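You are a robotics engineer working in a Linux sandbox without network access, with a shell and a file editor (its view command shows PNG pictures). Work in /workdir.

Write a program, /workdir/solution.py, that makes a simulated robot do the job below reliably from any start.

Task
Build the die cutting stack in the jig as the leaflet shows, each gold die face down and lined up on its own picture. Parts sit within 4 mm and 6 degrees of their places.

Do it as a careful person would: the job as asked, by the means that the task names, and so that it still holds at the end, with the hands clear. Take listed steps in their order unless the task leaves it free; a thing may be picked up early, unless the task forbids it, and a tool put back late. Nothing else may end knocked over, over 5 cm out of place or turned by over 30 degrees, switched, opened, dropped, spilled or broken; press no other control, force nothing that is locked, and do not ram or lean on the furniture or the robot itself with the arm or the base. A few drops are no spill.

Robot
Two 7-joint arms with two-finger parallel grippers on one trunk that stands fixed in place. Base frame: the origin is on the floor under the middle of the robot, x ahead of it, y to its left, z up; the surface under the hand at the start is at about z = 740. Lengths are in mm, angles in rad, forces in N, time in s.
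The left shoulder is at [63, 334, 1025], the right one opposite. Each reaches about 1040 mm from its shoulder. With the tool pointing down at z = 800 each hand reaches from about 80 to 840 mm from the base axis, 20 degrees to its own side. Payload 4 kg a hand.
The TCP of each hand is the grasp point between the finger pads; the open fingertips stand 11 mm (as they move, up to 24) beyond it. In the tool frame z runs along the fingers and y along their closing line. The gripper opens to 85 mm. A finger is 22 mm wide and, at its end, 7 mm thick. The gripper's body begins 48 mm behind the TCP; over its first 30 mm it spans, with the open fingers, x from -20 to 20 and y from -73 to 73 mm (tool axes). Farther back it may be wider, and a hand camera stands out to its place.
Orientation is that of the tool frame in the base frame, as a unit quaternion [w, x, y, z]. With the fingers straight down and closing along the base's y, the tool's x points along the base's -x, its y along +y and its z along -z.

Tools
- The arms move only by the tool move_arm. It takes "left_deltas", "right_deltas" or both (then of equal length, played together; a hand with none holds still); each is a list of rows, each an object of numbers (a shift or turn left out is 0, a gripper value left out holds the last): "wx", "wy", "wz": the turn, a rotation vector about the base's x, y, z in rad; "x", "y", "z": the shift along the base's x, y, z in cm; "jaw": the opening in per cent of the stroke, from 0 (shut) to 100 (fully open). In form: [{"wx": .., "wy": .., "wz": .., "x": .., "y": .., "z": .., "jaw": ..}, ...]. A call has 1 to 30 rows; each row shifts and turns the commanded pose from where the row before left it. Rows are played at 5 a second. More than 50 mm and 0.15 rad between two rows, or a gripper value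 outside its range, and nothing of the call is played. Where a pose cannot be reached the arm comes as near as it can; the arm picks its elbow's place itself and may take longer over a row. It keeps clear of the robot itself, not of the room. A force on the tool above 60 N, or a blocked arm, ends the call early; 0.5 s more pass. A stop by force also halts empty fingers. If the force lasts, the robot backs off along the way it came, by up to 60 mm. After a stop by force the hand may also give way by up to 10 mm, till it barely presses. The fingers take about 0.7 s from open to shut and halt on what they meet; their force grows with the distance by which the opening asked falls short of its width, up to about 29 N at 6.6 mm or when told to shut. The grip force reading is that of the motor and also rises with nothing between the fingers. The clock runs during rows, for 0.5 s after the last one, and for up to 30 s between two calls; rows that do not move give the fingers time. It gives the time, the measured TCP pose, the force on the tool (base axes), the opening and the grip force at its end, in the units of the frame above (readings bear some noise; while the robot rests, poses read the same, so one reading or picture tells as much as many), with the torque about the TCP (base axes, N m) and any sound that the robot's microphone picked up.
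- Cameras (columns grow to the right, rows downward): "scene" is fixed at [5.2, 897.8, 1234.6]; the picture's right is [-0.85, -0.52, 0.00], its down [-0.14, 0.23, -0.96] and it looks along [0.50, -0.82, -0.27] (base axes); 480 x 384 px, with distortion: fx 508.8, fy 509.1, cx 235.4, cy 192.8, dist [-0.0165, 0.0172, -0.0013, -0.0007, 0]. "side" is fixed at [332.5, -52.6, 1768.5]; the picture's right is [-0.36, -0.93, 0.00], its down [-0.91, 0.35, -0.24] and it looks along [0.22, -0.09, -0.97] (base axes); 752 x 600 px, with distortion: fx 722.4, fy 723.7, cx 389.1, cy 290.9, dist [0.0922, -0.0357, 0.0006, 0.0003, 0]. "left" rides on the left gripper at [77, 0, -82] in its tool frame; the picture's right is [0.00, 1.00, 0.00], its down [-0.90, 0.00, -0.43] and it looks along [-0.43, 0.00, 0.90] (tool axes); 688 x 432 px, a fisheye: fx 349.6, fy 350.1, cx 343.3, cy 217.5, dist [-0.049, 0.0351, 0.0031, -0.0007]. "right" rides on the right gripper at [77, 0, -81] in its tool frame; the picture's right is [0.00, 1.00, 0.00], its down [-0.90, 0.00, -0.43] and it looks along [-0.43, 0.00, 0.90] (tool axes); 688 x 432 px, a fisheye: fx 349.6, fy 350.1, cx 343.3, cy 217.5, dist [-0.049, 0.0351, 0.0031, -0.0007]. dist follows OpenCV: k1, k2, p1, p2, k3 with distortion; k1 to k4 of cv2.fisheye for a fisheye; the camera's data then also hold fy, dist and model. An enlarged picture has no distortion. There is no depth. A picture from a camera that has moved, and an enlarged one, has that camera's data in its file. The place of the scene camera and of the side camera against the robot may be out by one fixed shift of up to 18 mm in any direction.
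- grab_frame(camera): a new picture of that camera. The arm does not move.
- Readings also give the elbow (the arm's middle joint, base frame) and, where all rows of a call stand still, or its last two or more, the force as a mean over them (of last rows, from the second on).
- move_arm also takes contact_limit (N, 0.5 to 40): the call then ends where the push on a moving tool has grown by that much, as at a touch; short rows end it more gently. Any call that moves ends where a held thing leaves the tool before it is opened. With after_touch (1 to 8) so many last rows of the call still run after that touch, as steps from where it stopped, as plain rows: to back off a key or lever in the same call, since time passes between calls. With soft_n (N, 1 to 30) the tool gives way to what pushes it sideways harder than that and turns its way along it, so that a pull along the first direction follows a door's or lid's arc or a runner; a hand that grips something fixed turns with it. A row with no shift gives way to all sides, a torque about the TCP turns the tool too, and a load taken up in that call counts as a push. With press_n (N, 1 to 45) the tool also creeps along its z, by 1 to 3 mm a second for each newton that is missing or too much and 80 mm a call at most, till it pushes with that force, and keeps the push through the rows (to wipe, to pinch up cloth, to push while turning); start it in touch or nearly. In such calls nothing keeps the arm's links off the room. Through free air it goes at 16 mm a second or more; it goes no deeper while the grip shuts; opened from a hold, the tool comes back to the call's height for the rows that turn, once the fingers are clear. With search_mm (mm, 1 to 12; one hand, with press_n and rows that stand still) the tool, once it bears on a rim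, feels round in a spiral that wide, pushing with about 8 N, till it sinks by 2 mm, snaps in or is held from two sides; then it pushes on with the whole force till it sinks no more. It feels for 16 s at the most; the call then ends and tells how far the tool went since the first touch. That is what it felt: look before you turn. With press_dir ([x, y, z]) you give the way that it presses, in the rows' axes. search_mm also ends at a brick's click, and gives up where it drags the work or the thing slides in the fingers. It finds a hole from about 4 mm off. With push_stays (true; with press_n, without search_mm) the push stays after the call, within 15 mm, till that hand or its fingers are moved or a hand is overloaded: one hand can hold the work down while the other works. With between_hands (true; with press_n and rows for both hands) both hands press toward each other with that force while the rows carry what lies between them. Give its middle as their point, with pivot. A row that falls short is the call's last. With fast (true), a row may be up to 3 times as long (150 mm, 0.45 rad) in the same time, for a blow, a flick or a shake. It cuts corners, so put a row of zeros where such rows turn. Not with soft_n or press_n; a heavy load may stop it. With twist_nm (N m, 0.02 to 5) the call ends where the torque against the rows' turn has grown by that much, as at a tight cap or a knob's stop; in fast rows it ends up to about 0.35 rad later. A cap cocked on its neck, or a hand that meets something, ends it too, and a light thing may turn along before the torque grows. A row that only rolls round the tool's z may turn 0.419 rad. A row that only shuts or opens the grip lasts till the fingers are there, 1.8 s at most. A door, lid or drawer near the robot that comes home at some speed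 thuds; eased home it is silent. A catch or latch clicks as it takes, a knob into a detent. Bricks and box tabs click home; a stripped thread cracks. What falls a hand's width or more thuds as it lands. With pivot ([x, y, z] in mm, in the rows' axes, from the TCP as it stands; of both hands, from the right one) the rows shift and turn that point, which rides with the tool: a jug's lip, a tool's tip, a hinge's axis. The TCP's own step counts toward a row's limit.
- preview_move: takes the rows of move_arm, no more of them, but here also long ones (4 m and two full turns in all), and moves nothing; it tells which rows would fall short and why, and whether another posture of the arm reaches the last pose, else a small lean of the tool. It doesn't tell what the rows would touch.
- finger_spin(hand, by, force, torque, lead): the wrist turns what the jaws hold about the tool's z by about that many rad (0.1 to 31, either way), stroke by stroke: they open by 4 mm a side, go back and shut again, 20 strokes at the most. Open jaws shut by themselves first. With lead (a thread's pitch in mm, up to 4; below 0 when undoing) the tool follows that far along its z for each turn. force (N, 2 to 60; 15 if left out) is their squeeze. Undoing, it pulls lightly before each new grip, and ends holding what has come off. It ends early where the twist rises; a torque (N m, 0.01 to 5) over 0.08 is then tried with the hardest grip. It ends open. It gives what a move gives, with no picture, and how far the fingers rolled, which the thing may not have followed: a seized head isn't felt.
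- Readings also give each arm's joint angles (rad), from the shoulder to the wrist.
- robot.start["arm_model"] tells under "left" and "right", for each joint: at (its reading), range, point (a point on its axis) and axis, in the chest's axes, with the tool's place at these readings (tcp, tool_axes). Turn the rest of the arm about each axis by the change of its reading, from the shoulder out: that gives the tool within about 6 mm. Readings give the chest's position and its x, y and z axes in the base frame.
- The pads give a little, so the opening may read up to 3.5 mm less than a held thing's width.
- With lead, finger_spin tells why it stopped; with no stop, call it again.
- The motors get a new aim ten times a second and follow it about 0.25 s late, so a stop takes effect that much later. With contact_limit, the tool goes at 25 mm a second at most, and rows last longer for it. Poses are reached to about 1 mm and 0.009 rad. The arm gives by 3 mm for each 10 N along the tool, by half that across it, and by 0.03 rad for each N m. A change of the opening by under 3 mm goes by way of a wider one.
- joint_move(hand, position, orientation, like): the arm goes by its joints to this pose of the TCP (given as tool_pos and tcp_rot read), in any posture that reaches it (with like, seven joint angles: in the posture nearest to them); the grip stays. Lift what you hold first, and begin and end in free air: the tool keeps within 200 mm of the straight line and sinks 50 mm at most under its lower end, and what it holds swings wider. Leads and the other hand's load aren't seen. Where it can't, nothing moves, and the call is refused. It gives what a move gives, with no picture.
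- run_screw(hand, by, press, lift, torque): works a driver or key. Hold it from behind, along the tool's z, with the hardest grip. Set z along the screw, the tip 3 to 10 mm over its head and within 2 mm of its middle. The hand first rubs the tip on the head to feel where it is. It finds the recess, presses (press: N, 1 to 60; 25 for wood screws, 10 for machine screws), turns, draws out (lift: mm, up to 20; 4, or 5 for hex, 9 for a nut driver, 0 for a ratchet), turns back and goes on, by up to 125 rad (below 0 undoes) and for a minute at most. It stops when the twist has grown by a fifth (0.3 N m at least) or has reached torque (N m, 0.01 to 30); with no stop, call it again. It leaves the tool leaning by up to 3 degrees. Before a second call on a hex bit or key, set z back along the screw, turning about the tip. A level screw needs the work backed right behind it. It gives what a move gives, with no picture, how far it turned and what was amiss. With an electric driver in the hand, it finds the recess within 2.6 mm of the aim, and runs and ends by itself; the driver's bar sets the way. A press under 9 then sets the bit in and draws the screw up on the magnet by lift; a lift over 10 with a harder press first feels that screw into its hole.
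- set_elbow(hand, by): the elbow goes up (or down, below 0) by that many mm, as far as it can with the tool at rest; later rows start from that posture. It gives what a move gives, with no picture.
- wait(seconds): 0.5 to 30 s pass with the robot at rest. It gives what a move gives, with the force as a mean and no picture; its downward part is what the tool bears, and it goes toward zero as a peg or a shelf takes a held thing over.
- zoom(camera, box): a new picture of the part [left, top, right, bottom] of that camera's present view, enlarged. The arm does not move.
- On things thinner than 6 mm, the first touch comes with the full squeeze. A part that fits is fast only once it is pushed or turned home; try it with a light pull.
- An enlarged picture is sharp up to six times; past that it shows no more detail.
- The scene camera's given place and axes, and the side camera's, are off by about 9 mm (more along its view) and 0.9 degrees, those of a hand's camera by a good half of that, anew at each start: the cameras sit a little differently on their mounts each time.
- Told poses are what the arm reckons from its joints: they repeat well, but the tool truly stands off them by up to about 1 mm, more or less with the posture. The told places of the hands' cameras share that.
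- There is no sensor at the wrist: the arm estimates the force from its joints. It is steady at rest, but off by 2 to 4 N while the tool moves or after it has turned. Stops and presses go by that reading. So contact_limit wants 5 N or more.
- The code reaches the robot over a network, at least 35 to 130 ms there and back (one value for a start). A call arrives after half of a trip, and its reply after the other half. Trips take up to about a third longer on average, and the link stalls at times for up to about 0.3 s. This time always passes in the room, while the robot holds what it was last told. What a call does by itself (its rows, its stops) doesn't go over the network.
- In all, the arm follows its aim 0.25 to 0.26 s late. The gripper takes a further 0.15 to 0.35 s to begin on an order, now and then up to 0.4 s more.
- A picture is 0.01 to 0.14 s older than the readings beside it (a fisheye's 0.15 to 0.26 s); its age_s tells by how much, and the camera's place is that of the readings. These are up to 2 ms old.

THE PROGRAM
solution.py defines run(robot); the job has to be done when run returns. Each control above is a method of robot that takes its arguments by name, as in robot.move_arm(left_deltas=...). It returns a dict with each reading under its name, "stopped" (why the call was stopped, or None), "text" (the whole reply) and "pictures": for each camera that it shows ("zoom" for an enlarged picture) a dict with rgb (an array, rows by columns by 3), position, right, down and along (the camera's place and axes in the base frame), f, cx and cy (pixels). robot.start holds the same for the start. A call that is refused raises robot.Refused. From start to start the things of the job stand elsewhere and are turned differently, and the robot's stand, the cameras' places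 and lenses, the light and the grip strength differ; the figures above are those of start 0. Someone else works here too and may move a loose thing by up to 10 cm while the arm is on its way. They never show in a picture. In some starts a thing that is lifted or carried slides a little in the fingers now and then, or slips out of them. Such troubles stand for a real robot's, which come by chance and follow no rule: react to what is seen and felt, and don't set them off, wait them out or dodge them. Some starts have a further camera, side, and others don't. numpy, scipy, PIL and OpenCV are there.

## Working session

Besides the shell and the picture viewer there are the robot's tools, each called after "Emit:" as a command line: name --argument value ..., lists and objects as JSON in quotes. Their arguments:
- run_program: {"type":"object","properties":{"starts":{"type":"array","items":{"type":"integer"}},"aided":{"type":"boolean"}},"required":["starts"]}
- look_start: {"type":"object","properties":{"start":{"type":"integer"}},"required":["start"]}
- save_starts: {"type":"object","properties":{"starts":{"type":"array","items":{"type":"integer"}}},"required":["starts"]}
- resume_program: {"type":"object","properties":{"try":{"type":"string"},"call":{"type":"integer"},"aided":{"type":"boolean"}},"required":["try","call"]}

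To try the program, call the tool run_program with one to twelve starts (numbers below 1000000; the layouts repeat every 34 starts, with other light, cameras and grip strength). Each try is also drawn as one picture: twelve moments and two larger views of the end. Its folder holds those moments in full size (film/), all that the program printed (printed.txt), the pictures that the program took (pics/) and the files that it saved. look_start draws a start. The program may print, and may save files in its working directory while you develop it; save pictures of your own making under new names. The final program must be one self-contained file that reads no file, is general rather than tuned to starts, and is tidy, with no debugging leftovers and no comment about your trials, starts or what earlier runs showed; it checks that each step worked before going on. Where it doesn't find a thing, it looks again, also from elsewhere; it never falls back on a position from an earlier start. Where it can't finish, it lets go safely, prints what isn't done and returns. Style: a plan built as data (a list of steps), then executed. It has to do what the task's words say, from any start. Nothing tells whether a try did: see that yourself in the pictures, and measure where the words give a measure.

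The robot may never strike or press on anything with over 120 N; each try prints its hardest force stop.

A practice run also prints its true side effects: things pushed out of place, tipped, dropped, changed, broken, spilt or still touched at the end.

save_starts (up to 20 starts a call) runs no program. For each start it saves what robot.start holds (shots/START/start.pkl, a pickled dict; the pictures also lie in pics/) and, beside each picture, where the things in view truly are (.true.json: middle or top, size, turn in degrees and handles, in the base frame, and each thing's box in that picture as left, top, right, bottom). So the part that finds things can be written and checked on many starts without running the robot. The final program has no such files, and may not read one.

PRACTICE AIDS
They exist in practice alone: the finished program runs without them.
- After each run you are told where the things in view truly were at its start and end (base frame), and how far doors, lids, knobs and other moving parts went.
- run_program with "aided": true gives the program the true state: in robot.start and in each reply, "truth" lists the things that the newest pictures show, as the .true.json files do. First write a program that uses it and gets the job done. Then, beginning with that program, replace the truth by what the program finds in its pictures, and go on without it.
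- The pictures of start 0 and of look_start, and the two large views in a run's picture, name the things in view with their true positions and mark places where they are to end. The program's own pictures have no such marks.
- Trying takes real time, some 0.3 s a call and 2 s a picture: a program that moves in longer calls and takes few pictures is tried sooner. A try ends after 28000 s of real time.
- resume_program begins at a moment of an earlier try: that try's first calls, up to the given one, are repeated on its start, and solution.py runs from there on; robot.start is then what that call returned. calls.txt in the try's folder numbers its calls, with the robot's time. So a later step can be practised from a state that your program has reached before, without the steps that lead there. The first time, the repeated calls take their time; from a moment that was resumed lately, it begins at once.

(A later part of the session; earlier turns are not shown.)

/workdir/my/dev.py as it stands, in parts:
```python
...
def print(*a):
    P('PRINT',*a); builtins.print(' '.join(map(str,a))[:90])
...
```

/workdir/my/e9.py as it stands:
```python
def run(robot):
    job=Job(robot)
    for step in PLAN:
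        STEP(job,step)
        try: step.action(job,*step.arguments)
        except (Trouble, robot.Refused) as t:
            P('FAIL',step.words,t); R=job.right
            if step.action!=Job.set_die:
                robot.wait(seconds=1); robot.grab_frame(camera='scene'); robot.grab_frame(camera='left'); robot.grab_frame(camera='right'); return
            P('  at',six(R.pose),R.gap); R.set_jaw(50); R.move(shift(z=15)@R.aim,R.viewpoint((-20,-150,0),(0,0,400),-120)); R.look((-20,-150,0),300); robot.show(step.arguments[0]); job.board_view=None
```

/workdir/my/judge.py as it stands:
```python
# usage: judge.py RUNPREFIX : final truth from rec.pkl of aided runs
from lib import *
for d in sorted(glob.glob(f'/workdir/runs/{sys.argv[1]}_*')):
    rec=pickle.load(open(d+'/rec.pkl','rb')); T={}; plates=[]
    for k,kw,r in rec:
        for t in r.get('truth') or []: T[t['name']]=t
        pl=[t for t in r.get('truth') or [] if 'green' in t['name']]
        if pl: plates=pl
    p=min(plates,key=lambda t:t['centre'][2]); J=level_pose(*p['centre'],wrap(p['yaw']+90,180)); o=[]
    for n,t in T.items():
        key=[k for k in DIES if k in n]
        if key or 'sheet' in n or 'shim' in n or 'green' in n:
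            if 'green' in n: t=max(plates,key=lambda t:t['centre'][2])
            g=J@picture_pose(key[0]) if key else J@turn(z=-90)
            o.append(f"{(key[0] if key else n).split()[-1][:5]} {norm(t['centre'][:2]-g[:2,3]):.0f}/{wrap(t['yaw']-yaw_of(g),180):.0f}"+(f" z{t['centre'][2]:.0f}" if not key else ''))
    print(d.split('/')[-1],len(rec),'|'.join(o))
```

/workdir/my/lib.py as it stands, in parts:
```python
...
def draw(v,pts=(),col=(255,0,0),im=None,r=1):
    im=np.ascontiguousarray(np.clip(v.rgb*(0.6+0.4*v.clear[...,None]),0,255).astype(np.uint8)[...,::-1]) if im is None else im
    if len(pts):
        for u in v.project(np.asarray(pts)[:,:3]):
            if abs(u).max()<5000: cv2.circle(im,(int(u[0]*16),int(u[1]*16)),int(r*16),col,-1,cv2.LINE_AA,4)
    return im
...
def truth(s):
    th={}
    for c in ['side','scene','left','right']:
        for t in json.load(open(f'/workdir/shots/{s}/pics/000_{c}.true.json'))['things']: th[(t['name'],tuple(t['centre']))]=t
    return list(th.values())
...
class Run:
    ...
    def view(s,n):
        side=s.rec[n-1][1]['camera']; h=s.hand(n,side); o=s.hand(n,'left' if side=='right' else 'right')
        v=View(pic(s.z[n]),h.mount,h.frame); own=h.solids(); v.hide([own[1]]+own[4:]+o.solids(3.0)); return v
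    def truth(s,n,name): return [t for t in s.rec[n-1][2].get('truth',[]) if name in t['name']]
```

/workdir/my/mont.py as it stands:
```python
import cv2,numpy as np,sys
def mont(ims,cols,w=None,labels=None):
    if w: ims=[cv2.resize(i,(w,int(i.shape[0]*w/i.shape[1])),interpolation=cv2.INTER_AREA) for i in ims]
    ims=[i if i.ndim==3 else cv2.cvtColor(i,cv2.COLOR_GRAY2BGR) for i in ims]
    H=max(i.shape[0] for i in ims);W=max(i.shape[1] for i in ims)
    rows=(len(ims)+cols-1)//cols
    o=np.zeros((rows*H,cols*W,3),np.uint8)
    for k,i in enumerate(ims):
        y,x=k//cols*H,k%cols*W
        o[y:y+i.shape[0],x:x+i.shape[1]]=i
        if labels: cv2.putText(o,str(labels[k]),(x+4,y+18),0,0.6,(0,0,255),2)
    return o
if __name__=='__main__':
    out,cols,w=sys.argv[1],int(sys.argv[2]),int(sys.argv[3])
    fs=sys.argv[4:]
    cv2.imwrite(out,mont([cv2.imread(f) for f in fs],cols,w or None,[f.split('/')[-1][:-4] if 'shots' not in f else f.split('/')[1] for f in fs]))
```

Emit:
run_program --starts '[0,1,2,3,4,5,7,8,9,10,13,16]' --aided true

```text
start 0: the program ran to its end; ended at 536 s after 291 calls; force stops 0; side effects: none; picture: runs/028_start0/film.png
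truly, at the start (base frame, mm): green cutting plate middle [595.0, 124.0, 827.0], turned -95.0 degrees; garden topper sheet middle [591.0, 74.0, 826.0], turned -95.0 degrees; wild rose die middle [544.0, -503.0, 776.0], turned -45.0 degrees; butterfly die middle [641.0, -312.0, 776.0], turned -120.0 degrees; tulip die middle [519.0, -435.0, 776.0], turned -45.0 degrees; heart die middle [614.0, -475.0, 776.0], turned -97.0 degrees; teacup die middle [495.0, -368.0, 776.0], turned -35.0 degrees; bow die middle [591.0, -408.0, 776.0], turned -85.0 degrees; bluebird die middle [692.0, -448.0, 776.0], turned -50.0 degrees; oak leaf die middle [566.0, -341.0, 776.0], turned -65.0 degrees; gift tag die middle [667.0, -380.0, 776.0], turned -80.0 degrees; milky shim middle [600.0, 174.0, 827.0], turned -95.0 degrees; green cutting plate middle [604.0, 223.0, 827.0], turned -95.0 degrees; plate rack middle [597.0, 146.0, 759.0], turned -95.0 degrees; die board middle [593.0, -408.0, 758.0], turned -70.0 degrees
truly, at the end (base frame, mm): green cutting plate middle [634.0, -109.0, 792.0], turned -90.0 degrees; garden topper sheet middle [634.0, -109.0, 793.0], turned -90.0 degrees; wild rose die middle [682.0, -61.0, 794.0], turned -94.0 degrees; butterfly die middle [680.0, -107.0, 794.0], turned -110.0 degrees; tulip die middle [681.0, -157.0, 794.0], turned -74.0 degrees; heart die middle [633.0, -60.0, 794.0], turned -102.0 degrees; teacup die middle [635.0, -109.0, 794.0], turned -90.0 degrees; bow die middle [633.0, -160.0, 794.0], turned -79.0 degrees; bluebird die middle [586.0, -61.0, 794.0], turned -90.0 degrees; oak leaf die middle [586.0, -107.0, 794.0], turned -126.0 degrees; gift tag die middle [589.0, -156.0, 794.0], turned -63.0 degrees; milky shim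 middle [634.0, -109.0, 795.0], turned -90.0 degrees; green cutting plate middle [633.0, -110.0, 797.0], turned -90.0 degrees; die stack leaflet middle [873.0, -160.0, 873.0], turned -92.0 degrees; die board middle [593.0, -408.0, 758.0], turned -70.0 degrees; plate rack middle [597.0, 147.0, 759.0], turned -95.0 degrees

start 1: the program ran to its end; ended at 544 s after 303 calls; force stops 0; side effects: none; picture: runs/028_start1/film.png
truly, at the start (base frame, mm): green cutting plate middle [710.0, 177.0, 827.0], turned -61.0 degrees; garden topper sheet middle [734.0, 133.0, 826.0], turned -61.0 degrees; wild rose die middle [602.0, -402.0, 776.0], turned -66.0 degrees; butterfly die middle [760.0, -259.0, 776.0], turned -141.0 degrees; tulip die middle [603.0, -330.0, 776.0], turned -66.0 degrees; heart die middle [678.0, -401.0, 776.0], turned -118.0 degrees; teacup die middle [604.0, -258.0, 776.0], turned -56.0 degrees; bow die middle [680.0, -330.0, 776.0], turned -106.0 degrees; bluebird die middle [760.0, -404.0, 776.0], turned -71.0 degrees; oak leaf die middle [680.0, -259.0, 776.0], turned -86.0 degrees; gift tag die middle [761.0, -332.0, 776.0], turned -101.0 degrees; milky shim middle [686.0, 221.0, 827.0], turned -61.0 degrees; green cutting plate middle [662.0, 264.0, 827.0], turned -61.0 degrees; plate rack middle [699.0, 196.0, 759.0], turned -61.0 degrees; die board middle [682.0, -331.0, 758.0], turned -91.0 degrees
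truly, at the end (base frame, mm): green cutting plate middle [733.0, -109.0, 792.0], turned -90.0 degrees; garden topper sheet middle [734.0, -109.0, 793.0], turned -90.0 degrees; wild rose die middle [778.0, -61.0, 794.0], turned -92.0 degrees; butterfly die middle [778.0, -108.0, 794.0], turned -110.0 degrees; tulip die middle [780.0, -156.0, 794.0], turned -74.0 degrees; heart die middle [732.0, -59.0, 794.0], turned -104.0 degrees; teacup die middle [733.0, -110.0, 794.0], turned -90.0 degrees; bow die middle [732.0, -159.0, 794.0], turned -79.0 degrees; bluebird die middle [685.0, -61.0, 794.0], turned -90.0 degrees; oak leaf die middle [686.0, -106.0, 794.0], turned -127.0 degrees; gift tag die middle [688.0, -155.0, 794.0], turned -63.0 degrees; milky shim middle [734.0, -109.0, 795.0], turned -90.0 degrees; green cutting plate middle [734.0, -109.0, 797.0], turned -90.0 degrees; die board middle [682.0, -331.0, 758.0], turned -91.0 degrees; die stack leaflet middle [981.0, -128.0, 873.0], turned -92.0 degrees; plate rack middle [699.0, 196.0, 759.0], turned -61.0 degrees

start 2: the program ran to its end; ended at 540 s after 300 calls; force stops 0; side effects: none; picture: runs/028_start2/film.png
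truly, at the start (base frame, mm): green cutting plate middle [685.0, 86.0, 827.0], turned -83.0 degrees; garden topper sheet middle [691.0, 36.0, 826.0], turned -83.0 degrees; wild rose die middle [568.0, -473.0, 776.0], turned -61.0 degrees; butterfly die middle [714.0, -317.0, 776.0], turned -136.0 degrees; tulip die middle [563.0, -402.0, 776.0], turned -61.0 degrees; heart die middle [643.0, -466.0, 776.0], turned -113.0 degrees; teacup die middle [558.0, -330.0, 776.0], turned -51.0 degrees; bow die middle [640.0, -395.0, 776.0], turned -101.0 degrees; bluebird die middle [725.0, -462.0, 776.0], turned -66.0 degrees; oak leaf die middle [634.0, -324.0, 776.0], turned -81.0 degrees; gift tag die middle [721.0, -390.0, 776.0], turned -96.0 degrees; milky shim middle [678.0, 135.0, 827.0], turned -83.0 degrees; green cutting plate middle [672.0, 185.0, 827.0], turned -83.0 degrees; plate rack middle [682.0, 108.0, 759.0], turned -83.0 degrees; die board middle [642.0, -395.0, 758.0], turned -86.0 degrees
truly, at the end (base frame, mm): green cutting plate middle [633.0, -159.0, 792.0], turned -90.0 degrees; garden topper sheet middle [634.0, -160.0, 793.0], turned -90.0 degrees; wild rose die middle [681.0, -110.0, 794.0], turned -93.0 degrees; butterfly die middle [680.0, -158.0, 794.0], turned -109.0 degrees; tulip die middle [681.0, -207.0, 794.0], turned -75.0 degrees; heart die middle [632.0, -110.0, 794.0], turned -104.0 degrees; teacup die middle [633.0, -161.0, 794.0], turned -89.0 degrees; bow die middle [632.0, -209.0, 794.0], turned -80.0 degrees; bluebird die middle [585.0, -112.0, 794.0], turned -92.0 degrees; oak leaf die middle [585.0, -157.0, 794.0], turned -126.0 degrees; gift tag die middle [588.0, -205.0, 794.0], turned -67.0 degrees; milky shim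 middle [633.0, -159.0, 795.0], turned -90.0 degrees; green cutting plate middle [633.0, -159.0, 797.0], turned -90.0 degrees; die board middle [642.0, -395.0, 758.0], turned -86.0 degrees; die stack leaflet middle [890.0, -183.0, 873.0], turned -89.0 degrees; plate rack middle [682.0, 108.0, 759.0], turned -83.0 degrees

start 3: the program ran to its end; ended at 526 s after 290 calls; force stops 0; side effects: none; picture: runs/028_start3/film.png
truly, at the start (base frame, mm): green cutting plate middle [670.0, 105.0, 827.0], turned -86.0 degrees; garden topper sheet middle [673.0, 55.0, 826.0], turned -86.0 degrees; wild rose die middle [544.0, -449.0, 776.0], turned -79.0 degrees; butterfly die middle [731.0, -345.0, 776.0], turned -154.0 degrees; tulip die middle [562.0, -379.0, 776.0], turned -79.0 degrees; heart die middle [618.0, -465.0, 776.0], turned -131.0 degrees; teacup die middle [579.0, -309.0, 776.0], turned -69.0 degrees; bow die middle [637.0, -397.0, 776.0], turned -119.0 degrees; bluebird die middle [698.0, -487.0, 776.0], turned -84.0 degrees; oak leaf die middle [653.0, -327.0, 776.0], turned -99.0 degrees; gift tag die middle [716.0, -416.0, 776.0], turned -114.0 degrees; milky shim middle [667.0, 155.0, 827.0], turned -86.0 degrees; green cutting plate middle [663.0, 205.0, 827.0], turned -86.0 degrees; plate rack middle [668.0, 127.0, 759.0], turned -86.0 degrees; die board middle [639.0, -397.0, 758.0], turned -104.0 degrees
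truly, at the end (base frame, mm): green cutting plate middle [683.0, -109.0, 792.0], turned -90.0 degrees; garden topper sheet middle [682.0, -110.0, 793.0], turned -90.0 degrees; wild rose die middle [729.0, -63.0, 794.0], turned -89.0 degrees; butterfly die middle [730.0, -108.0, 794.0], turned -111.0 degrees; tulip die middle [730.0, -158.0, 794.0], turned -73.0 degrees; heart die middle [681.0, -61.0, 794.0], turned -104.0 degrees; teacup die middle [682.0, -111.0, 794.0], turned -90.0 degrees; bow die middle [683.0, -159.0, 794.0], turned -80.0 degrees; bluebird die middle [635.0, -62.0, 794.0], turned -90.0 degrees; oak leaf die middle [634.0, -108.0, 794.0], turned -126.0 degrees; gift tag die middle [636.0, -157.0, 794.0], turned -65.0 degrees; milky shim middle [683.0, -109.0, 795.0], turned -90.0 degrees; green cutting plate middle [683.0, -110.0, 797.0], turned -90.0 degrees; die board middle [639.0, -397.0, 758.0], turned -104.0 degrees; die stack leaflet middle [940.0, -118.0, 873.0], turned -88.0 degrees; plate rack middle [668.0, 127.0, 759.0], turned -86.0 degrees

start 4: the program ran to its end; ended at 566 s after 309 calls; force stops 0; side effects: none; picture: runs/028_start4/film.png
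truly, at the start (base frame, mm): green cutting plate middle [696.0, 66.0, 827.0], turned -111.0 degrees; garden topper sheet middle [678.0, 19.0, 826.0], turned -111.0 degrees; wild rose die middle [551.0, -517.0, 776.0], turned -69.0 degrees; butterfly die middle [718.0, -383.0, 776.0], turned -144.0 degrees; tulip die middle [557.0, -445.0, 776.0], turned -69.0 degrees; heart die middle [627.0, -520.0, 776.0], turned -121.0 degrees; teacup die middle [562.0, -374.0, 776.0], turned -59.0 degrees; bow die middle [634.0, -450.0, 776.0], turned -109.0 degrees; bluebird die middle [709.0, -528.0, 776.0], turned -74.0 degrees; oak leaf die middle [638.0, -378.0, 776.0], turned -89.0 degrees; gift tag die middle [714.0, -456.0, 776.0], turned -104.0 degrees; milky shim middle [714.0, 112.0, 827.0], turned -111.0 degrees; green cutting plate middle [732.0, 159.0, 827.0], turned -111.0 degrees; die board middle [635.0, -450.0, 758.0], turned -94.0 degrees
truly, at the end (base frame, mm): green cutting plate middle [733.0, -209.0, 792.0], turned -90.0 degrees; garden topper sheet middle [733.0, -209.0, 793.0], turned -90.0 degrees; wild rose die middle [778.0, -162.0, 794.0], turned -93.0 degrees; butterfly die middle [779.0, -209.0, 794.0], turned -111.0 degrees; tulip die middle [779.0, -258.0, 794.0], turned -74.0 degrees; heart die middle [731.0, -159.0, 794.0], turned -102.0 degrees; teacup die middle [733.0, -210.0, 794.0], turned -90.0 degrees; bow die middle [732.0, -259.0, 794.0], turned -80.0 degrees; bluebird die middle [685.0, -161.0, 794.0], turned -93.0 degrees; oak leaf die middle [684.0, -207.0, 794.0], turned -126.0 degrees; gift tag die middle [686.0, -256.0, 794.0], turned -63.0 degrees; milky shim middle [734.0, -209.0, 795.0], turned -90.0 degrees; green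 cutting plate middle [733.0, -209.0, 797.0], turned -90.0 degrees; die board middle [635.0, -450.0, 758.0], turned -94.0 degrees; die stack leaflet middle [994.0, -219.0, 873.0], turned -88.0 degrees; plate rack middle [704.0, 87.0, 759.0], turned -111.0 degrees

start 5: the program ran to its end; ended at 176 s after 98 calls; force stops 0; side effects: none; picture: runs/028_start5/film.png
truly, at the start (base frame, mm): green cutting plate middle [619.0, 60.0, 827.0], turned -100.0 degrees; garden topper sheet middle [610.0, 10.0, 826.0], turned -100.0 degrees; wild rose die middle [565.0, -537.0, 776.0], turned -77.0 degrees; butterfly die middle [750.0, -429.0, 776.0], turned -152.0 degrees; tulip die middle [581.0, -467.0, 776.0], turned -77.0 degrees; heart die middle [640.0, -551.0, 776.0], turned -129.0 degrees; teacup die middle [597.0, -397.0, 776.0], turned -67.0 degrees; bow die middle [657.0, -483.0, 776.0], turned -117.0 degrees; bluebird die middle [719.0, -571.0, 776.0], turned -82.0 degrees; oak leaf die middle [671.0, -413.0, 776.0], turned -97.0 degrees; gift tag die middle [736.0, -501.0, 776.0], turned -112.0 degrees; milky shim middle [628.0, 109.0, 827.0], turned -100.0 degrees; green cutting plate middle [636.0, 158.0, 827.0], turned -100.0 degrees; plate rack middle [623.0, 82.0, 759.0], turned -100.0 degrees; die board middle [658.0, -483.0, 758.0], turned -102.0 degrees
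truly, at the end (base frame, mm): green cutting plate middle [683.0, -159.0, 792.0], turned -90.0 degrees; garden topper sheet middle [624.0, 58.0, 832.0], turned -100.0 degrees; wild rose die middle [565.0, -537.0, 776.0], turned -77.0 degrees; butterfly die middle [750.0, -429.0, 776.0], turned -152.0 degrees; tulip die middle [581.0, -467.0, 776.0], turned -77.0 degrees; heart die middle [640.0, -551.0, 776.0], turned -129.0 degrees; teacup die middle [597.0, -397.0, 776.0], turned -67.0 degrees; bow die middle [657.0, -483.0, 776.0], turned -117.0 degrees; bluebird die middle [719.0, -571.0, 776.0], turned -82.0 degrees; oak leaf die middle [671.0, -413.0, 776.0], turned -97.0 degrees; gift tag die middle [736.0, -501.0, 776.0], turned -112.0 degrees; milky shim middle [628.0, 109.0, 827.0], turned -100.0 degrees; green cutting plate middle [636.0, 158.0, 827.0], turned -100.0 degrees; die stack leaflet middle [939.0, -195.0, 873.0], turned -87.0 degrees; plate rack middle [623.0, 82.0, 759.0], turned -100.0 degrees; die board middle [658.0, -483.0, 758.0], turned -102.0 degrees

start 7: the program ran to its end; ended at 577 s after 310 calls; force stops 0; side effects: none; picture: runs/028_start7/film.png
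truly, at the start (base frame, mm): green cutting plate middle [713.0, 86.0, 827.0], turned -80.0 degrees; garden topper sheet middle [721.0, 36.0, 826.0], turned -80.0 degrees; wild rose die middle [583.0, -547.0, 776.0], turned -47.0 degrees; butterfly die middle [688.0, -361.0, 776.0], turned -122.0 degrees; tulip die middle [561.0, -478.0, 776.0], turned -47.0 degrees; heart die middle [654.0, -522.0, 776.0], turned -99.0 degrees; teacup die middle [540.0, -409.0, 776.0], turned -37.0 degrees; bow die middle [635.0, -454.0, 776.0], turned -87.0 degrees; bluebird die middle [733.0, -499.0, 776.0], turned -52.0 degrees; oak leaf die middle [612.0, -386.0, 776.0], turned -67.0 degrees; gift tag die middle [712.0, -430.0, 776.0], turned -82.0 degrees; milky shim middle [704.0, 135.0, 827.0], turned -80.0 degrees; green cutting plate middle [695.0, 184.0, 827.0], turned -80.0 degrees; die board middle [636.0, -454.0, 758.0], turned -72.0 degrees
truly, at the end (base frame, mm): green cutting plate middle [683.0, -160.0, 792.0], turned -90.0 degrees; garden topper sheet middle [682.0, -160.0, 793.0], turned -90.0 degrees; wild rose die middle [729.0, -113.0, 794.0], turned -94.0 degrees; butterfly die middle [730.0, -159.0, 794.0], turned -109.0 degrees; tulip die middle [730.0, -208.0, 794.0], turned -75.0 degrees; heart die middle [681.0, -111.0, 794.0], turned -103.0 degrees; teacup die middle [682.0, -159.0, 794.0], turned -90.0 degrees; bow die middle [683.0, -210.0, 794.0], turned -80.0 degrees; bluebird die middle [635.0, -112.0, 794.0], turned -89.0 degrees; oak leaf die middle [634.0, -157.0, 794.0], turned -126.0 degrees; gift tag die middle [636.0, -207.0, 794.0], turned -63.0 degrees; milky shim middle [684.0, -159.0, 795.0], turned -90.0 degrees; green cutting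 plate middle [683.0, -159.0, 797.0], turned -90.0 degrees; die stack leaflet middle [937.0, -214.0, 873.0], turned -89.0 degrees; die board middle [636.0, -454.0, 758.0], turned -72.0 degrees; plate rack middle [709.0, 108.0, 759.0], turned -80.0 degrees

start 8: the program ran to its end; ended at 196 s after 116 calls; force stops 0; side effects: none; picture: runs/028_start8/film.png
truly, at the start (base frame, mm): green cutting plate middle [684.0, 245.0, 827.0], turned -71.0 degrees; garden topper sheet middle [700.0, 197.0, 826.0], turned -71.0 degrees; wild rose die middle [582.0, -309.0, 776.0], turned -83.0 degrees; butterfly die middle [776.0, -220.0, 776.0], turned -158.0 degrees; tulip die middle [605.0, -241.0, 776.0], turned -83.0 degrees; heart die middle [655.0, -330.0, 776.0], turned -135.0 degrees; teacup die middle [628.0, -172.0, 776.0], turned -73.0 degrees; bow die middle [679.0, -264.0, 776.0], turned -123.0 degrees; bluebird die middle [732.0, -358.0, 776.0], turned -88.0 degrees; oak leaf die middle [700.0, -196.0, 776.0], turned -103.0 degrees; gift tag die middle [755.0, -290.0, 776.0], turned -118.0 degrees; milky shim middle [668.0, 292.0, 827.0], turned -71.0 degrees; green cutting plate middle [652.0, 340.0, 827.0], turned -71.0 degrees; die board middle [680.0, -265.0, 758.0], turned -108.0 degrees; plate rack middle [677.0, 266.0, 759.0], turned -71.0 degrees
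truly, at the end (base frame, mm): green cutting plate middle [734.0, -9.0, 792.0], turned -90.0 degrees; garden topper sheet middle [700.0, 198.0, 826.0], turned -71.0 degrees; wild rose die middle [582.0, -309.0, 776.0], turned -83.0 degrees; butterfly die middle [776.0, -220.0, 776.0], turned -158.0 degrees; tulip die middle [605.0, -241.0, 776.0], turned -83.0 degrees; heart die middle [655.0, -330.0, 776.0], turned -135.0 degrees; teacup die middle [628.0, -172.0, 776.0], turned -73.0 degrees; bow die middle [679.0, -264.0, 776.0], turned -123.0 degrees; bluebird die middle [732.0, -358.0, 776.0], turned -88.0 degrees; oak leaf die middle [700.0, -196.0, 776.0], turned -103.0 degrees; gift tag die middle [755.0, -290.0, 776.0], turned -118.0 degrees; milky shim middle [668.0, 292.0, 827.0], turned -71.0 degrees; green cutting plate middle [652.0, 340.0, 827.0], turned -71.0 degrees; plate rack middle [677.0, 266.0, 759.0], turned -71.0 degrees; die stack leaflet middle [977.0, -5.0, 873.0], turned -87.0 degrees; die board middle [680.0, -265.0, 758.0], turned -108.0 degrees

start 9: the program ran to its end; ended at 111 s after 72 calls; force stops 0; side effects: none; picture: runs/028_start9/film.png
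truly, at the start (base frame, mm): green cutting plate middle [610.0, 244.0, 827.0], turned -106.0 degrees; garden topper sheet middle [596.0, 196.0, 826.0], turned -106.0 degrees; wild rose die middle [535.0, -367.0, 776.0], turned -83.0 degrees; butterfly die middle [729.0, -276.0, 776.0], turned -158.0 degrees; tulip die middle [557.0, -298.0, 776.0], turned -83.0 degrees; heart die middle [608.0, -387.0, 776.0], turned -135.0 degrees; teacup die middle [580.0, -230.0, 776.0], turned -73.0 degrees; bow die middle [631.0, -321.0, 776.0], turned -123.0 degrees; bluebird die middle [685.0, -415.0, 776.0], turned -88.0 degrees; oak leaf die middle [652.0, -252.0, 776.0], turned -103.0 degrees; gift tag die middle [708.0, -346.0, 776.0], turned -118.0 degrees; milky shim middle [624.0, 292.0, 827.0], turned -106.0 degrees; green cutting plate middle [638.0, 340.0, 827.0], turned -106.0 degrees; plate rack middle [617.0, 266.0, 759.0], turned -106.0 degrees; die board middle [633.0, -322.0, 758.0], turned -108.0 degrees
truly, at the end (base frame, mm): green cutting plate middle [610.0, 244.0, 827.0], turned -106.0 degrees; garden topper sheet middle [596.0, 196.0, 826.0], turned -106.0 degrees; wild rose die middle [535.0, -367.0, 776.0], turned -83.0 degrees; butterfly die middle [729.0, -276.0, 776.0], turned -158.0 degrees; tulip die middle [557.0, -298.0, 776.0], turned -83.0 degrees; heart die middle [608.0, -387.0, 776.0], turned -135.0 degrees; teacup die middle [580.0, -230.0, 776.0], turned -73.0 degrees; bow die middle [631.0, -321.0, 776.0], turned -123.0 degrees; bluebird die middle [685.0, -415.0, 776.0], turned -88.0 degrees; oak leaf die middle [652.0, -252.0, 776.0], turned -103.0 degrees; gift tag die middle [708.0, -346.0, 776.0], turned -118.0 degrees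; milky shim middle [624.0, 292.0, 827.0], turned -106.0 degrees; green cutting plate middle [638.0, 340.0, 827.0], turned -106.0 degrees; plate rack middle [617.0, 266.0, 759.0], turned -106.0 degrees; die stack leaflet middle [886.0, 99.0, 873.0], turned -87.0 degrees

start 10: the program ran to its end; ended at 540 s after 302 calls; force stops 0; side effects: none; picture: runs/028_start10/film.png
truly, at the start (base frame, mm): green cutting plate middle [595.0, 187.0, 827.0], turned -98.0 degrees; garden topper sheet middle [588.0, 138.0, 826.0], turned -98.0 degrees; wild rose die middle [523.0, -371.0, 776.0], turned -91.0 degrees; butterfly die middle [728.0, -312.0, 776.0], turned -166.0 degrees; tulip die middle [555.0, -307.0, 776.0], turned -91.0 degrees; heart die middle [591.0, -403.0, 776.0], turned -143.0 degrees; teacup die middle [588.0, -243.0, 776.0], turned -81.0 degrees; bow die middle [625.0, -341.0, 776.0], turned -131.0 degrees; bluebird die middle [663.0, -442.0, 776.0], turned -96.0 degrees; oak leaf die middle [656.0, -277.0, 776.0], turned -111.0 degrees; gift tag die middle [697.0, -378.0, 776.0], turned -126.0 degrees; milky shim middle [603.0, 237.0, 827.0], turned -98.0 degrees; green cutting plate middle [610.0, 286.0, 827.0], turned -98.0 degrees; plate rack middle [599.0, 210.0, 759.0], turned -98.0 degrees; die board middle [626.0, -342.0, 758.0], turned -116.0 degrees
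truly, at the end (base frame, mm): green cutting plate middle [633.0, -59.0, 792.0], turned -90.0 degrees; garden topper sheet middle [633.0, -59.0, 793.0], turned -90.0 degrees; wild rose die middle [680.0, -11.0, 794.0], turned -93.0 degrees; butterfly die middle [680.0, -58.0, 794.0], turned -110.0 degrees; tulip die middle [680.0, -107.0, 794.0], turned -74.0 degrees; heart die middle [631.0, -11.0, 794.0], turned -103.0 degrees; teacup die middle [632.0, -60.0, 794.0], turned -91.0 degrees; bow die middle [632.0, -109.0, 794.0], turned -80.0 degrees; bluebird die middle [585.0, -11.0, 794.0], turned -92.0 degrees; oak leaf die middle [585.0, -57.0, 794.0], turned -125.0 degrees; gift tag die middle [587.0, -105.0, 794.0], turned -62.0 degrees; milky shim middle [633.0, -60.0, 795.0], turned -90.0 degrees; green cutting plate middle [634.0, -59.0, 797.0], turned -90.0 degrees; die board middle [625.0, -342.0, 758.0], turned -117.0 degrees; die stack leaflet middle [899.0, -26.0, 873.0], turned -91.0 degrees; plate rack middle [599.0, 210.0, 759.0], turned -98.0 degrees

start 13: the program ran to its end; ended at 542 s after 288 calls; force stops 0; side effects: none; picture: runs/028_start13/film.png
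truly, at the start (base frame, mm): green cutting plate middle [648.0, 39.0, 827.0], turned -81.0 degrees; garden topper sheet middle [656.0, -10.0, 826.0], turned -81.0 degrees; wild rose die middle [575.0, -534.0, 776.0], turned -60.0 degrees; butterfly die middle [720.0, -377.0, 776.0], turned -135.0 degrees; tulip die middle [570.0, -462.0, 776.0], turned -60.0 degrees; heart die middle [650.0, -526.0, 776.0], turned -112.0 degrees; teacup die middle [564.0, -390.0, 776.0], turned -50.0 degrees; bow die middle [647.0, -455.0, 776.0], turned -100.0 degrees; bluebird die middle [732.0, -522.0, 776.0], turned -65.0 degrees; oak leaf die middle [640.0, -384.0, 776.0], turned -80.0 degrees; gift tag die middle [727.0, -449.0, 776.0], turned -95.0 degrees; milky shim middle [640.0, 88.0, 827.0], turned -81.0 degrees; green cutting plate middle [631.0, 138.0, 827.0], turned -81.0 degrees; plate rack middle [644.0, 61.0, 759.0], turned -81.0 degrees; die board middle [648.0, -455.0, 758.0], turned -85.0 degrees
truly, at the end (base frame, mm): green cutting plate middle [683.0, -159.0, 792.0], turned -90.0 degrees; garden topper sheet middle [683.0, -159.0, 793.0], turned -90.0 degrees; wild rose die middle [729.0, -111.0, 794.0], turned -93.0 degrees; butterfly die middle [730.0, -157.0, 794.0], turned -110.0 degrees; tulip die middle [730.0, -207.0, 794.0], turned -74.0 degrees; heart die middle [681.0, -111.0, 794.0], turned -103.0 degrees; teacup die middle [683.0, -158.0, 794.0], turned -91.0 degrees; bow die middle [683.0, -210.0, 794.0], turned -79.0 degrees; bluebird die middle [634.0, -111.0, 794.0], turned -89.0 degrees; oak leaf die middle [635.0, -157.0, 794.0], turned -126.0 degrees; gift tag die middle [637.0, -206.0, 794.0], turned -63.0 degrees; milky shim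 middle [684.0, -159.0, 795.0], turned -90.0 degrees; green cutting plate middle [682.0, -159.0, 797.0], turned -90.0 degrees; die stack leaflet middle [928.0, -196.0, 873.0], turned -89.0 degrees; plate rack middle [643.0, 62.0, 759.0], turned -81.0 degrees; die board middle [648.0, -456.0, 758.0], turned -85.0 degrees

start 16: the program ran to its end; ended at 547 s after 296 calls; force stops 0; side effects: none; picture: runs/028_start16/film.png
truly, at the start (base frame, mm): green cutting plate middle [672.0, 140.0, 827.0], turned -103.0 degrees; garden topper sheet middle [661.0, 91.0, 826.0], turned -103.0 degrees; wild rose die middle [575.0, -434.0, 776.0], turned -67.0 degrees; butterfly die middle [736.0, -295.0, 776.0], turned -142.0 degrees; tulip die middle [577.0, -362.0, 776.0], turned -67.0 degrees; heart die middle [650.0, -434.0, 776.0], turned -119.0 degrees; teacup die middle [580.0, -290.0, 776.0], turned -57.0 degrees; bow die middle [655.0, -364.0, 776.0], turned -107.0 degrees; bluebird die middle [732.0, -440.0, 776.0], turned -72.0 degrees; oak leaf die middle [656.0, -293.0, 776.0], turned -87.0 degrees; gift tag die middle [735.0, -367.0, 776.0], turned -102.0 degrees; milky shim middle [683.0, 189.0, 827.0], turned -103.0 degrees; green cutting plate middle [694.0, 238.0, 827.0], turned -103.0 degrees; die board middle [656.0, -364.0, 758.0], turned -92.0 degrees
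truly, at the end (base frame, mm): green cutting plate middle [684.0, -59.0, 792.0], turned -90.0 degrees; garden topper sheet middle [683.0, -60.0, 793.0], turned -90.0 degrees; wild rose die middle [729.0, -13.0, 794.0], turned -93.0 degrees; butterfly die middle [730.0, -58.0, 794.0], turned -110.0 degrees; tulip die middle [730.0, -108.0, 794.0], turned -74.0 degrees; heart die middle [681.0, -11.0, 794.0], turned -102.0 degrees; teacup die middle [682.0, -60.0, 794.0], turned -89.0 degrees; bow die middle [683.0, -109.0, 794.0], turned -79.0 degrees; bluebird die middle [633.0, -12.0, 794.0], turned -91.0 degrees; oak leaf die middle [634.0, -60.0, 794.0], turned -127.0 degrees; gift tag die middle [638.0, -105.0, 794.0], turned -71.0 degrees; milky shim middle [684.0, -59.0, 795.0], turned -90.0 degrees; green cutting plate middle [683.0, -59.0, 797.0], turned -90.0 degrees; die stack leaflet middle [938.0, -89.0, 873.0], turned -86.0 degrees; plate rack middle [677.0, 162.0, 759.0], turned -103.0 degrees; die board middle [656.0, -364.0, 758.0], turned -92.0 degrees
```

```bash
cd /workdir; python3 my/judge.py 028; for d in runs/028*; do echo $d; grep -E "FAIL|STOP|retry|NOTE|  at |  T |Error|felt" $d/log.txt | cut -c1-150; done
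```

```text
028_start0 291 plate 1/0 z797|sheet 0/0 z793|rose 0/-4|butte 1/0|tulip 1/1|heart 1/0|teacu 1/0|bow 3/1|blueb 0/0|leaf 0/-1|tag 1/2|shim 0/0 z795
028_start1 303 plate 1/0 z797|sheet 1/0 z793|rose 3/-2|butte 3/0|tulip 1/1|heart 1/-2|teacu 1/0|bow 2/1|blueb 0/0|leaf 2/-2|tag 1/2|shim 1/0 z795
028_start10 302 plate 1/0 z797|sheet 0/0 z793|rose 1/-3|butte 1/0|tulip 1/1|heart 2/-1|teacu 1/-1|bow 2/0|blueb 0/-2|leaf 0/0|tag 1/3|shim 1/0 z795
028_start13 288 plate 1/0 z797|sheet 0/0 z793|rose 2/-3|butte 0/0|tulip 1/1|heart 2/-1|teacu 1/-1|bow 2/1|blueb 1/1|leaf 0/-1|tag 0/2|shim 1/0 z795
028_start16 296 plate 1/0 z797|sheet 1/0 z793|rose 3/-3|butte 2/0|tulip 2/1|heart 2/0|teacu 2/1|bow 2/1|blueb 3/-1|leaf 4/-2|tag 1/-6|shim 0/0 z795
028_start2 300 plate 0/0 z797|sheet 1/0 z793|rose 1/-3|butte 1/1|tulip 1/0|heart 1/-2|teacu 2/1|bow 2/0|blueb 1/-2|leaf 0/-1|tag 1/-2|shim 0/0 z795
028_start3 290 plate 1/0 z797|sheet 1/0 z793|rose 3/1|butte 1/-1|tulip 2/2|heart 2/-2|teacu 2/0|bow 1/0|blueb 1/0|leaf 1/-1|tag 2/0|shim 0/0 z795
028_start4 309 plate 0/0 z797|sheet 0/0 z793|rose 3/-3|butte 2/-1|tulip 2/1|heart 1/0|teacu 1/0|bow 2/0|blueb 0/-3|leaf 1/-1|tag 1/2|shim 1/0 z795
028_start5 98 plate 320/-10 z827|sheet 225/-10 z832|rose 457/13|butte 273/-42|tulip 301/-2|heart 443/-27|teacu 253/23|bow 277/-37|blueb 467/8|leaf 259/28|tag 312/-47|shim 274/-10 z827
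028_start7 310 plate 1/0 z797|sheet 1/0 z793|rose 2/-4|butte 1/1|tulip 1/0|heart 1/-1|teacu 1/0|bow 1/0|blueb 0/1|leaf 1/-1|tag 1/2|shim 1/0 z795
028_start8 116 plate 359/19 z827|sheet 210/19 z826|rose 401/7|butte 213/-48|tulip 256/-8|heart 378/-33|teacu 194/17|bow 214/-43|blueb 399/2|leaf 190/22|tag 244/-53|shim 308/19 z827
028_start9 72 plate 0/0 z827|sheet 50/0 z826|rose 658/23|butte 514/-32|tulip 491/8|heart 679/-17|teacu 475/33|bow 519/-27|blueb 726/18|leaf 519/38|tag 579/-37|shim 50/0 z827
runs/028_start0
  66 felt 0.74 790.02 [ 0.4 -1.4  9.1]
runs/028_start1
  67 felt -0.95 789.72 [-0.7 -2.4  6.7]
runs/028_start10
  66 felt 0.1 789.62 [0.4 1.7 8.2]
  194 retry the gift tag die is no longer where it was
runs/028_start13
  66 felt 0.0 789.52 [-2.   3.8  6.6]
runs/028_start16
  66 felt -0.06 789.82 [0.4 0.1 4.9]
runs/028_start2
  66 felt 0.09 788.72 [-3.  -0.8  5.2]
  192 retry the gift tag die is no longer where it was
FAIL set the gift tag die on its picture the gift tag die is not seen in the fingers
  at [ -46.63  -46.22   46.78 -175.63  -38.92    0.36] 26.1
    T gift tag die [588.0, -205.0, 794.0] -67.0 0 [794.0, 794.0]
runs/028_start3
  67 felt -0.99 789.82 [ 0.6 -2.4  6.1]
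runs/028_start4
  66 felt 0.38 790.82 [-3.9  1.6  6.8]
  188 retry the gift tag die is no longer where it was
  STOP 245 move_arm stopped in row 8 (left hand): the held thing left the tool; the commanded pose is now the measured one
  245 retry stopped in row 8 (left hand): the held thing left the tool; the commanded pose is now the measured one
runs/028_start5
  66 felt 0.15 789.72 [0.9 0.9 7.6]
  STOP 80 move_arm stopped in row 6 (left hand): the held thing left the tool; the commanded pose is now the measured one
  80 retry stopped in row 6 (left hand): the held thing left the tool; the commanded pose is now the measured one
FAIL lay the topper sheet no topper sheet was found in the rack
runs/028_start7
  39 retry the green plate is no longer where it was
  48 retry the green plate is no longer where it was
  84 felt -0.69 789.92 [-2.8 -0.6  5.9]
runs/028_start8
  39 retry the green plate is no longer where it was
  75 felt 0.57 789.12 [-2.5  3.5  7.6]
  83 retry the topper sheet is no longer where it was
  92 retry the topper sheet is no longer where it was
  101 retry the topper sheet is no longer where it was
  110 retry the topper sheet is no longer where it was
FAIL lay the topper sheet the topper sheet could not be drawn from the rack
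runs/028_start9
  39 retry the green plate is no longer where it was
  48 retry the green plate is no longer where it was
  57 retry the green plate is no longer where it was
  66 retry the green plate is no longer where it was
FAIL lay the bottom plate the green plate could not be drawn from the rack
```

```bash
cd /workdir
cat > my/t.py <<'E'
from lib import *
for run,n0,name in (('028_start4',245,'shim'),('028_start5',80,'sheet')):
    r=Run(run)
    for n in range(n0-2,n0+7):
        k,kw,q=r.rec[n-1]
        print(n,k,len(kw.get('left_deltas',[])),q.get('time_s'),q.get('left_tool_pos'),q.get('left_finger_gap'),q.get('left_gripper_force'),q.get('left_contact_force'),[(t['centre'],t['yaw'],t['tilt'],t['foot_top_z']) for t in r.truth(n,name)])
r=Run('028_start5'); ns=[n for n in r.z if n>80][:2]
cv2.imwrite('my/a.png',mont([draw(r.view(n)) for n in ns]+[cv2.imread(sorted(glob.glob(r.d+'/pics/*scene.png'))[-1])],3,450,ns+['scene']))
E
python3 my/t.py | sed 's/\.0\b//g; s/None//g'
```

```text
243 zoom 0      [([714, 113, 827], -111, 88, [750, 905])]
244 move_arm 3 438.6 [708.2, 118.3, 912] 0.8 27.1 [1.2, -0.5, 0.3] [([714, 113, 827], -111, 88, [750, 905])]
245 move_arm 8 440.7 [708.1, 119.5, 957] 0 27 [0.7, 0.5, -0.8] [([714, 113, 827], -111, 88, [750, 905])]
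246 move_arm 3 442.6 [708, 119.5, 957] 30 0.1 [0.7, -0.3, -0.7] [([714, 113, 827], -111, 88, [750, 905])]
247 move_arm 5 444.1 [707.7, 119.4, 1047] 30 0.1 [-0.1, -1.2, 0.1] [([714, 113, 827], -111, 88, [750, 905])]
248 move_arm 0 445.3 [707.7, 119.5, 1046.7] 30 0 [-0.8, -0.9, 0.8] [([714, 113, 827], -111, 88, [750, 905])]
249 move_arm 6 447 [640.8, 84.4, 1142.2] 84.8 0 [0, -1.3, 0.5] [([714, 113, 827], -111, 88, [750, 905])]
250 zoom 0      [([714, 113, 827], -111, 88, [750, 905])]
251 zoom 0      [([714, 113, 827], -111, 88, [750, 905])]
78 move_arm 3 149.9 [604.3, 13.7, 910] 0.4 20.7 [-0.2, -1.1, 0.6] [([610, 10, 826], -100, 88, [750, 902])]
79 move_arm 8 152.1 [605, 15.6, 954.8] 0.4 20.6 [-0.1, 0.8, -0.9] [([611, 13, 871], -101, 89, [795, 947])]
80 move_arm 6 154 [604.3, 15.7, 1085.6] 0 21.9 [-1.7, 0.6, 0.5] [([624, 58, 832], -100, 46, [776, 887])]
81 move_arm 3 155.7 [604.3, 15.7, 1085.5] 30 0 [-0.5, 0.6, 0.4] [([624, 58, 832], -100, 46, [776, 887])]
82 move_arm 5 157.5 [604.4, 15.6, 1175.7] 30 0.1 [-1.6, 0.1, 1] [([624, 58, 832], -100, 46, [776, 887])]
83 move_arm 0 158.6 [604.4, 15.6, 1175.5] 30 0 [-1.6, -0.4, 1] [([624, 58, 832], -100, 46, [776, 887])]
84 move_arm 6 160.7 [591.4, 135.3, 1141.4] 85.3 0.1 [0.5, 1.1, 0.9] [([624, 58, 832], -100, 46, [776, 887])]
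85 zoom 0      [([624, 58, 832], -100, 46, [776, 887])]
86 zoom 0      [([624, 58, 832], -100, 46, [776, 887])]
```

View /workdir/my/a.png

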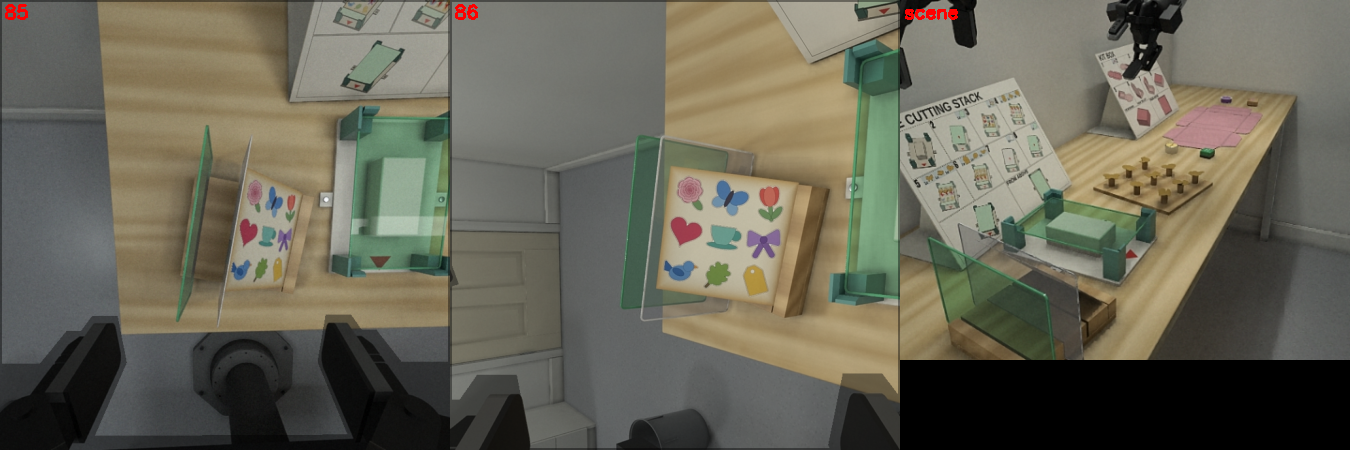

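```bash
cd /workdir && grep -h -E "^ +(39|48) standing" runs/028_start{7,8,9}/log.txt; grep -h -E "^ +(83) standing" runs/028_start8/log.txt; grep -h -B1 -A0 "FAIL set" runs/028_start2/log.txt; cat > my/t.py <<'E'
from lib import *
ims=[];l=[]
for run,ns in (('028_start9',(38,39)),('028_start8',(82,83)),('028_start10',(194,)),('028_start4',(188,)),('028_start2',(192,205))):
    r=Run(run)
    for n in ns:
        n=min(r.z,key=lambda k:abs(k-n)); ims.append(draw(r.view(n))); l.append(f'{run[9:]} {n}')
cv2.imwrite('my/a.png',mont(ims,4,380,l))
E
python3 my/t.py
```

```text
  39 standing green plate [ 30.54 244.38  36.97] [1. 1. 1. 1. 1. 1.] False
  48 standing green plate [ 31.01 244.62  36.97] [1.   1.   1.   1.   0.93 1.  ] False
  39 standing green plate [-51.14 254.33  36.94] [1.   1.   1.   1.   0.91 1.  ] False
  48 standing green plate [-50.62 255.47  36.97] [1.   0.99 1.   1.   1.   1.  ] True
  39 standing green plate [ 13.44 241.77  37.31] [0.81 0.85 0.43 0.3  1.   0.63] False
  48 standing green plate [ 13.38 241.12  37.54] [0.84 0.85 0.37 0.33 1.   0.7 ] False
  83 standing topper sheet [-33.97 209.96  35.98] [1.  1.  0.9 1.  1.  1. ] False
  205 die held [-3.9  -0.28 -0.05 -0.38 -0.25  9.77] 0.35 26.1 0.69
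FAIL set the gift tag die on its picture the gift tag die is not seen in the fingers
```

View /workdir/my/a.png

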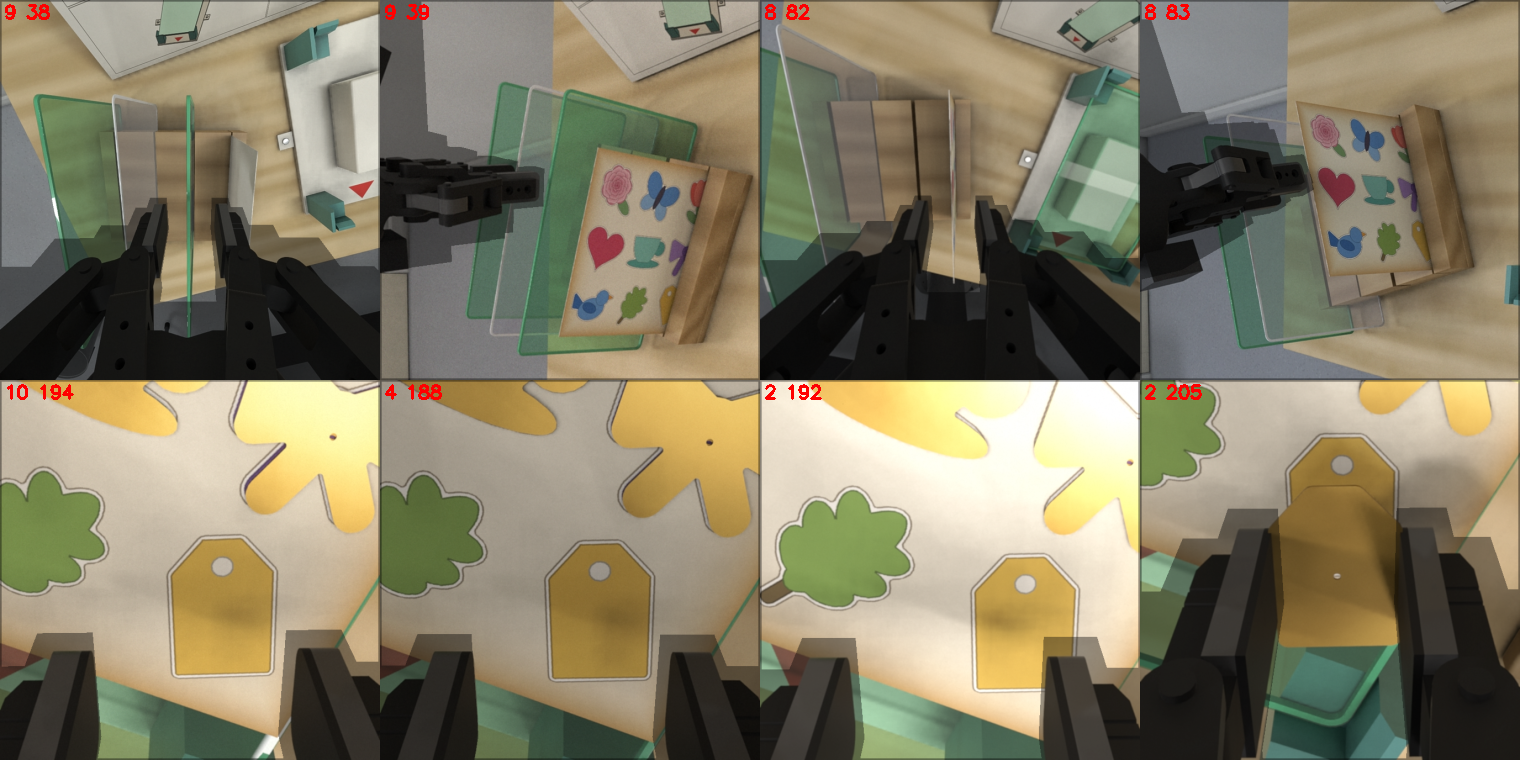

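```bash
cd /workdir && grep -E "cal |^ +36 standing.*True" runs/028_start9/log.txt | cut -c1-170; cat > my/dies.py <<'E'
from lib import *
D={}
for f in sorted(sum([glob.glob(f'/workdir/runs/{a}_*/log.txt') for a in sys.argv[1:]],[])):
    for l in open(f):
        m=re.search(r'die set (.*) \[(.*)\] (.*)',l)
        if m: D.setdefault(m[1],[]).append([*map(float,m[2].split()),float(m[3].split()[0])])
for n,v in D.items(): v=np.array(v); print(n[:9].ljust(9),len(v),'mean',v.mean(0)[:3],'sd',v.std(0)[:3],'max',abs(v).max(0)[:3],'minshare',v[:,3].min())
E
python3 my/dies.py 028; grep -h "cal " runs/028*/log.txt | awk '{$1="";print}' | cut -c1-150 | sed 's/ 0\. / /g; s/ -0\. / /g' | awk 'NR%2==1' | head -0; grep -h -A2 "die held" runs/028_start16/log.txt | tail -11 | head -3;  grep -h "laid\| held [lr]" runs/028*/log.txt | awk '{print $2,$3,$(NF-($2=="held"))}' | sort -k1,2 -k3n | awk '{k=$1" "$2; a[k]=a[k]" "$3; n[k]++} END{for(k in a) print k, substr(a[k],1,40)}'
```

```text
  18 cal right [632.76 -10.53 789.92  -0.     0.    -0.05] [-1.34  1.93  5.8   0.23 -0.29 -0.11] [0.9  0.91 0.92 1.   0.99 1.  ]
  31 cal left [633.19 -10.23 789.89  -0.     0.    -0.09] [ 2.94 -2.12 -7.15 -0.19 -0.28  0.28] [0.9  0.84 0.91 0.95 0.94 0.93]
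  36 standing green plate [  6.39 350.06  37.19] [1.   1.   0.9  1.   1.   0.97] True
  36 standing green plate [-23.48 254.46  37.2 ] [1. 1. 1. 1. 1. 1.] True
  36 standing green plate [ 14.44 243.71  37.2 ] [0.97 0.86 0.73 0.37 1.   0.63] True
tulip     9 mean [ 0.06 -0.74  0.38] sd [0.35 0.46 0.64] max [0.6  1.29 1.6 ] minshare 0.63
butterfly 9 mean [ 0.89 -0.64  0.13] sd [0.67 0.38 0.54] max [2.21 1.14 0.98] minshare 0.92
wild rose 9 mean [ 0.5  -1.31 -3.08] sd [0.7  1.13 1.26] max [1.22 2.83 4.19] minshare 0.88
bow       9 mean [1.36 0.06 0.33] sd [0.42 0.35 0.38] max [2.21 0.5  1.04] minshare 0.99
teacup    9 mean [-0.11 -0.18 -0.23] sd [0.57 0.32 0.39] max [1.15 0.71 0.7 ] minshare 0.62
heart     9 mean [ 0.07  0.26 -0.45] sd [0.43 0.21 0.74] max [0.72 0.55 1.18] minshare 0.68
gift tag  8 mean [0.1  0.28 0.48] sd [0.7  0.57 2.71] max [1.44 1.45 6.45] minshare 0.79
oak leaf  9 mean [-0.28  0.06 -1.01] sd [0.47 0.49 0.66] max [0.99 0.75 2.02] minshare 0.61
bluebird  9 mean [-0.83 -0.25 -0.29] sd [0.47 0.65 0.85] max [1.82 1.09 2.21] minshare 0.67
  202 die held [ 0.31 -0.26  0.21 -2.05  1.46  4.2 ] 0.86 25.5 0.36
  203 at release [ 0.5   0.11 -0.1  -0.11 -0.02  0.01]
  206 die set gift tag [-1.44  1.45 -6.45] 0.79
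held left  0.97 0.97 0.97 0.98 0.98 0.98 0.98 0.99
laid green  0.96 0.96 0.96 0.97 0.97 0.97 0.98 0.98
laid milky  0.96 0.96 0.96 0.98 0.98 0.98 0.99 0.99
laid topper  0.93 0.95 0.95 0.95 0.96 0.97 0.97 0.98
held right  0.96 0.96 0.97 0.97 0.98 0.98 0.98 0.99
```

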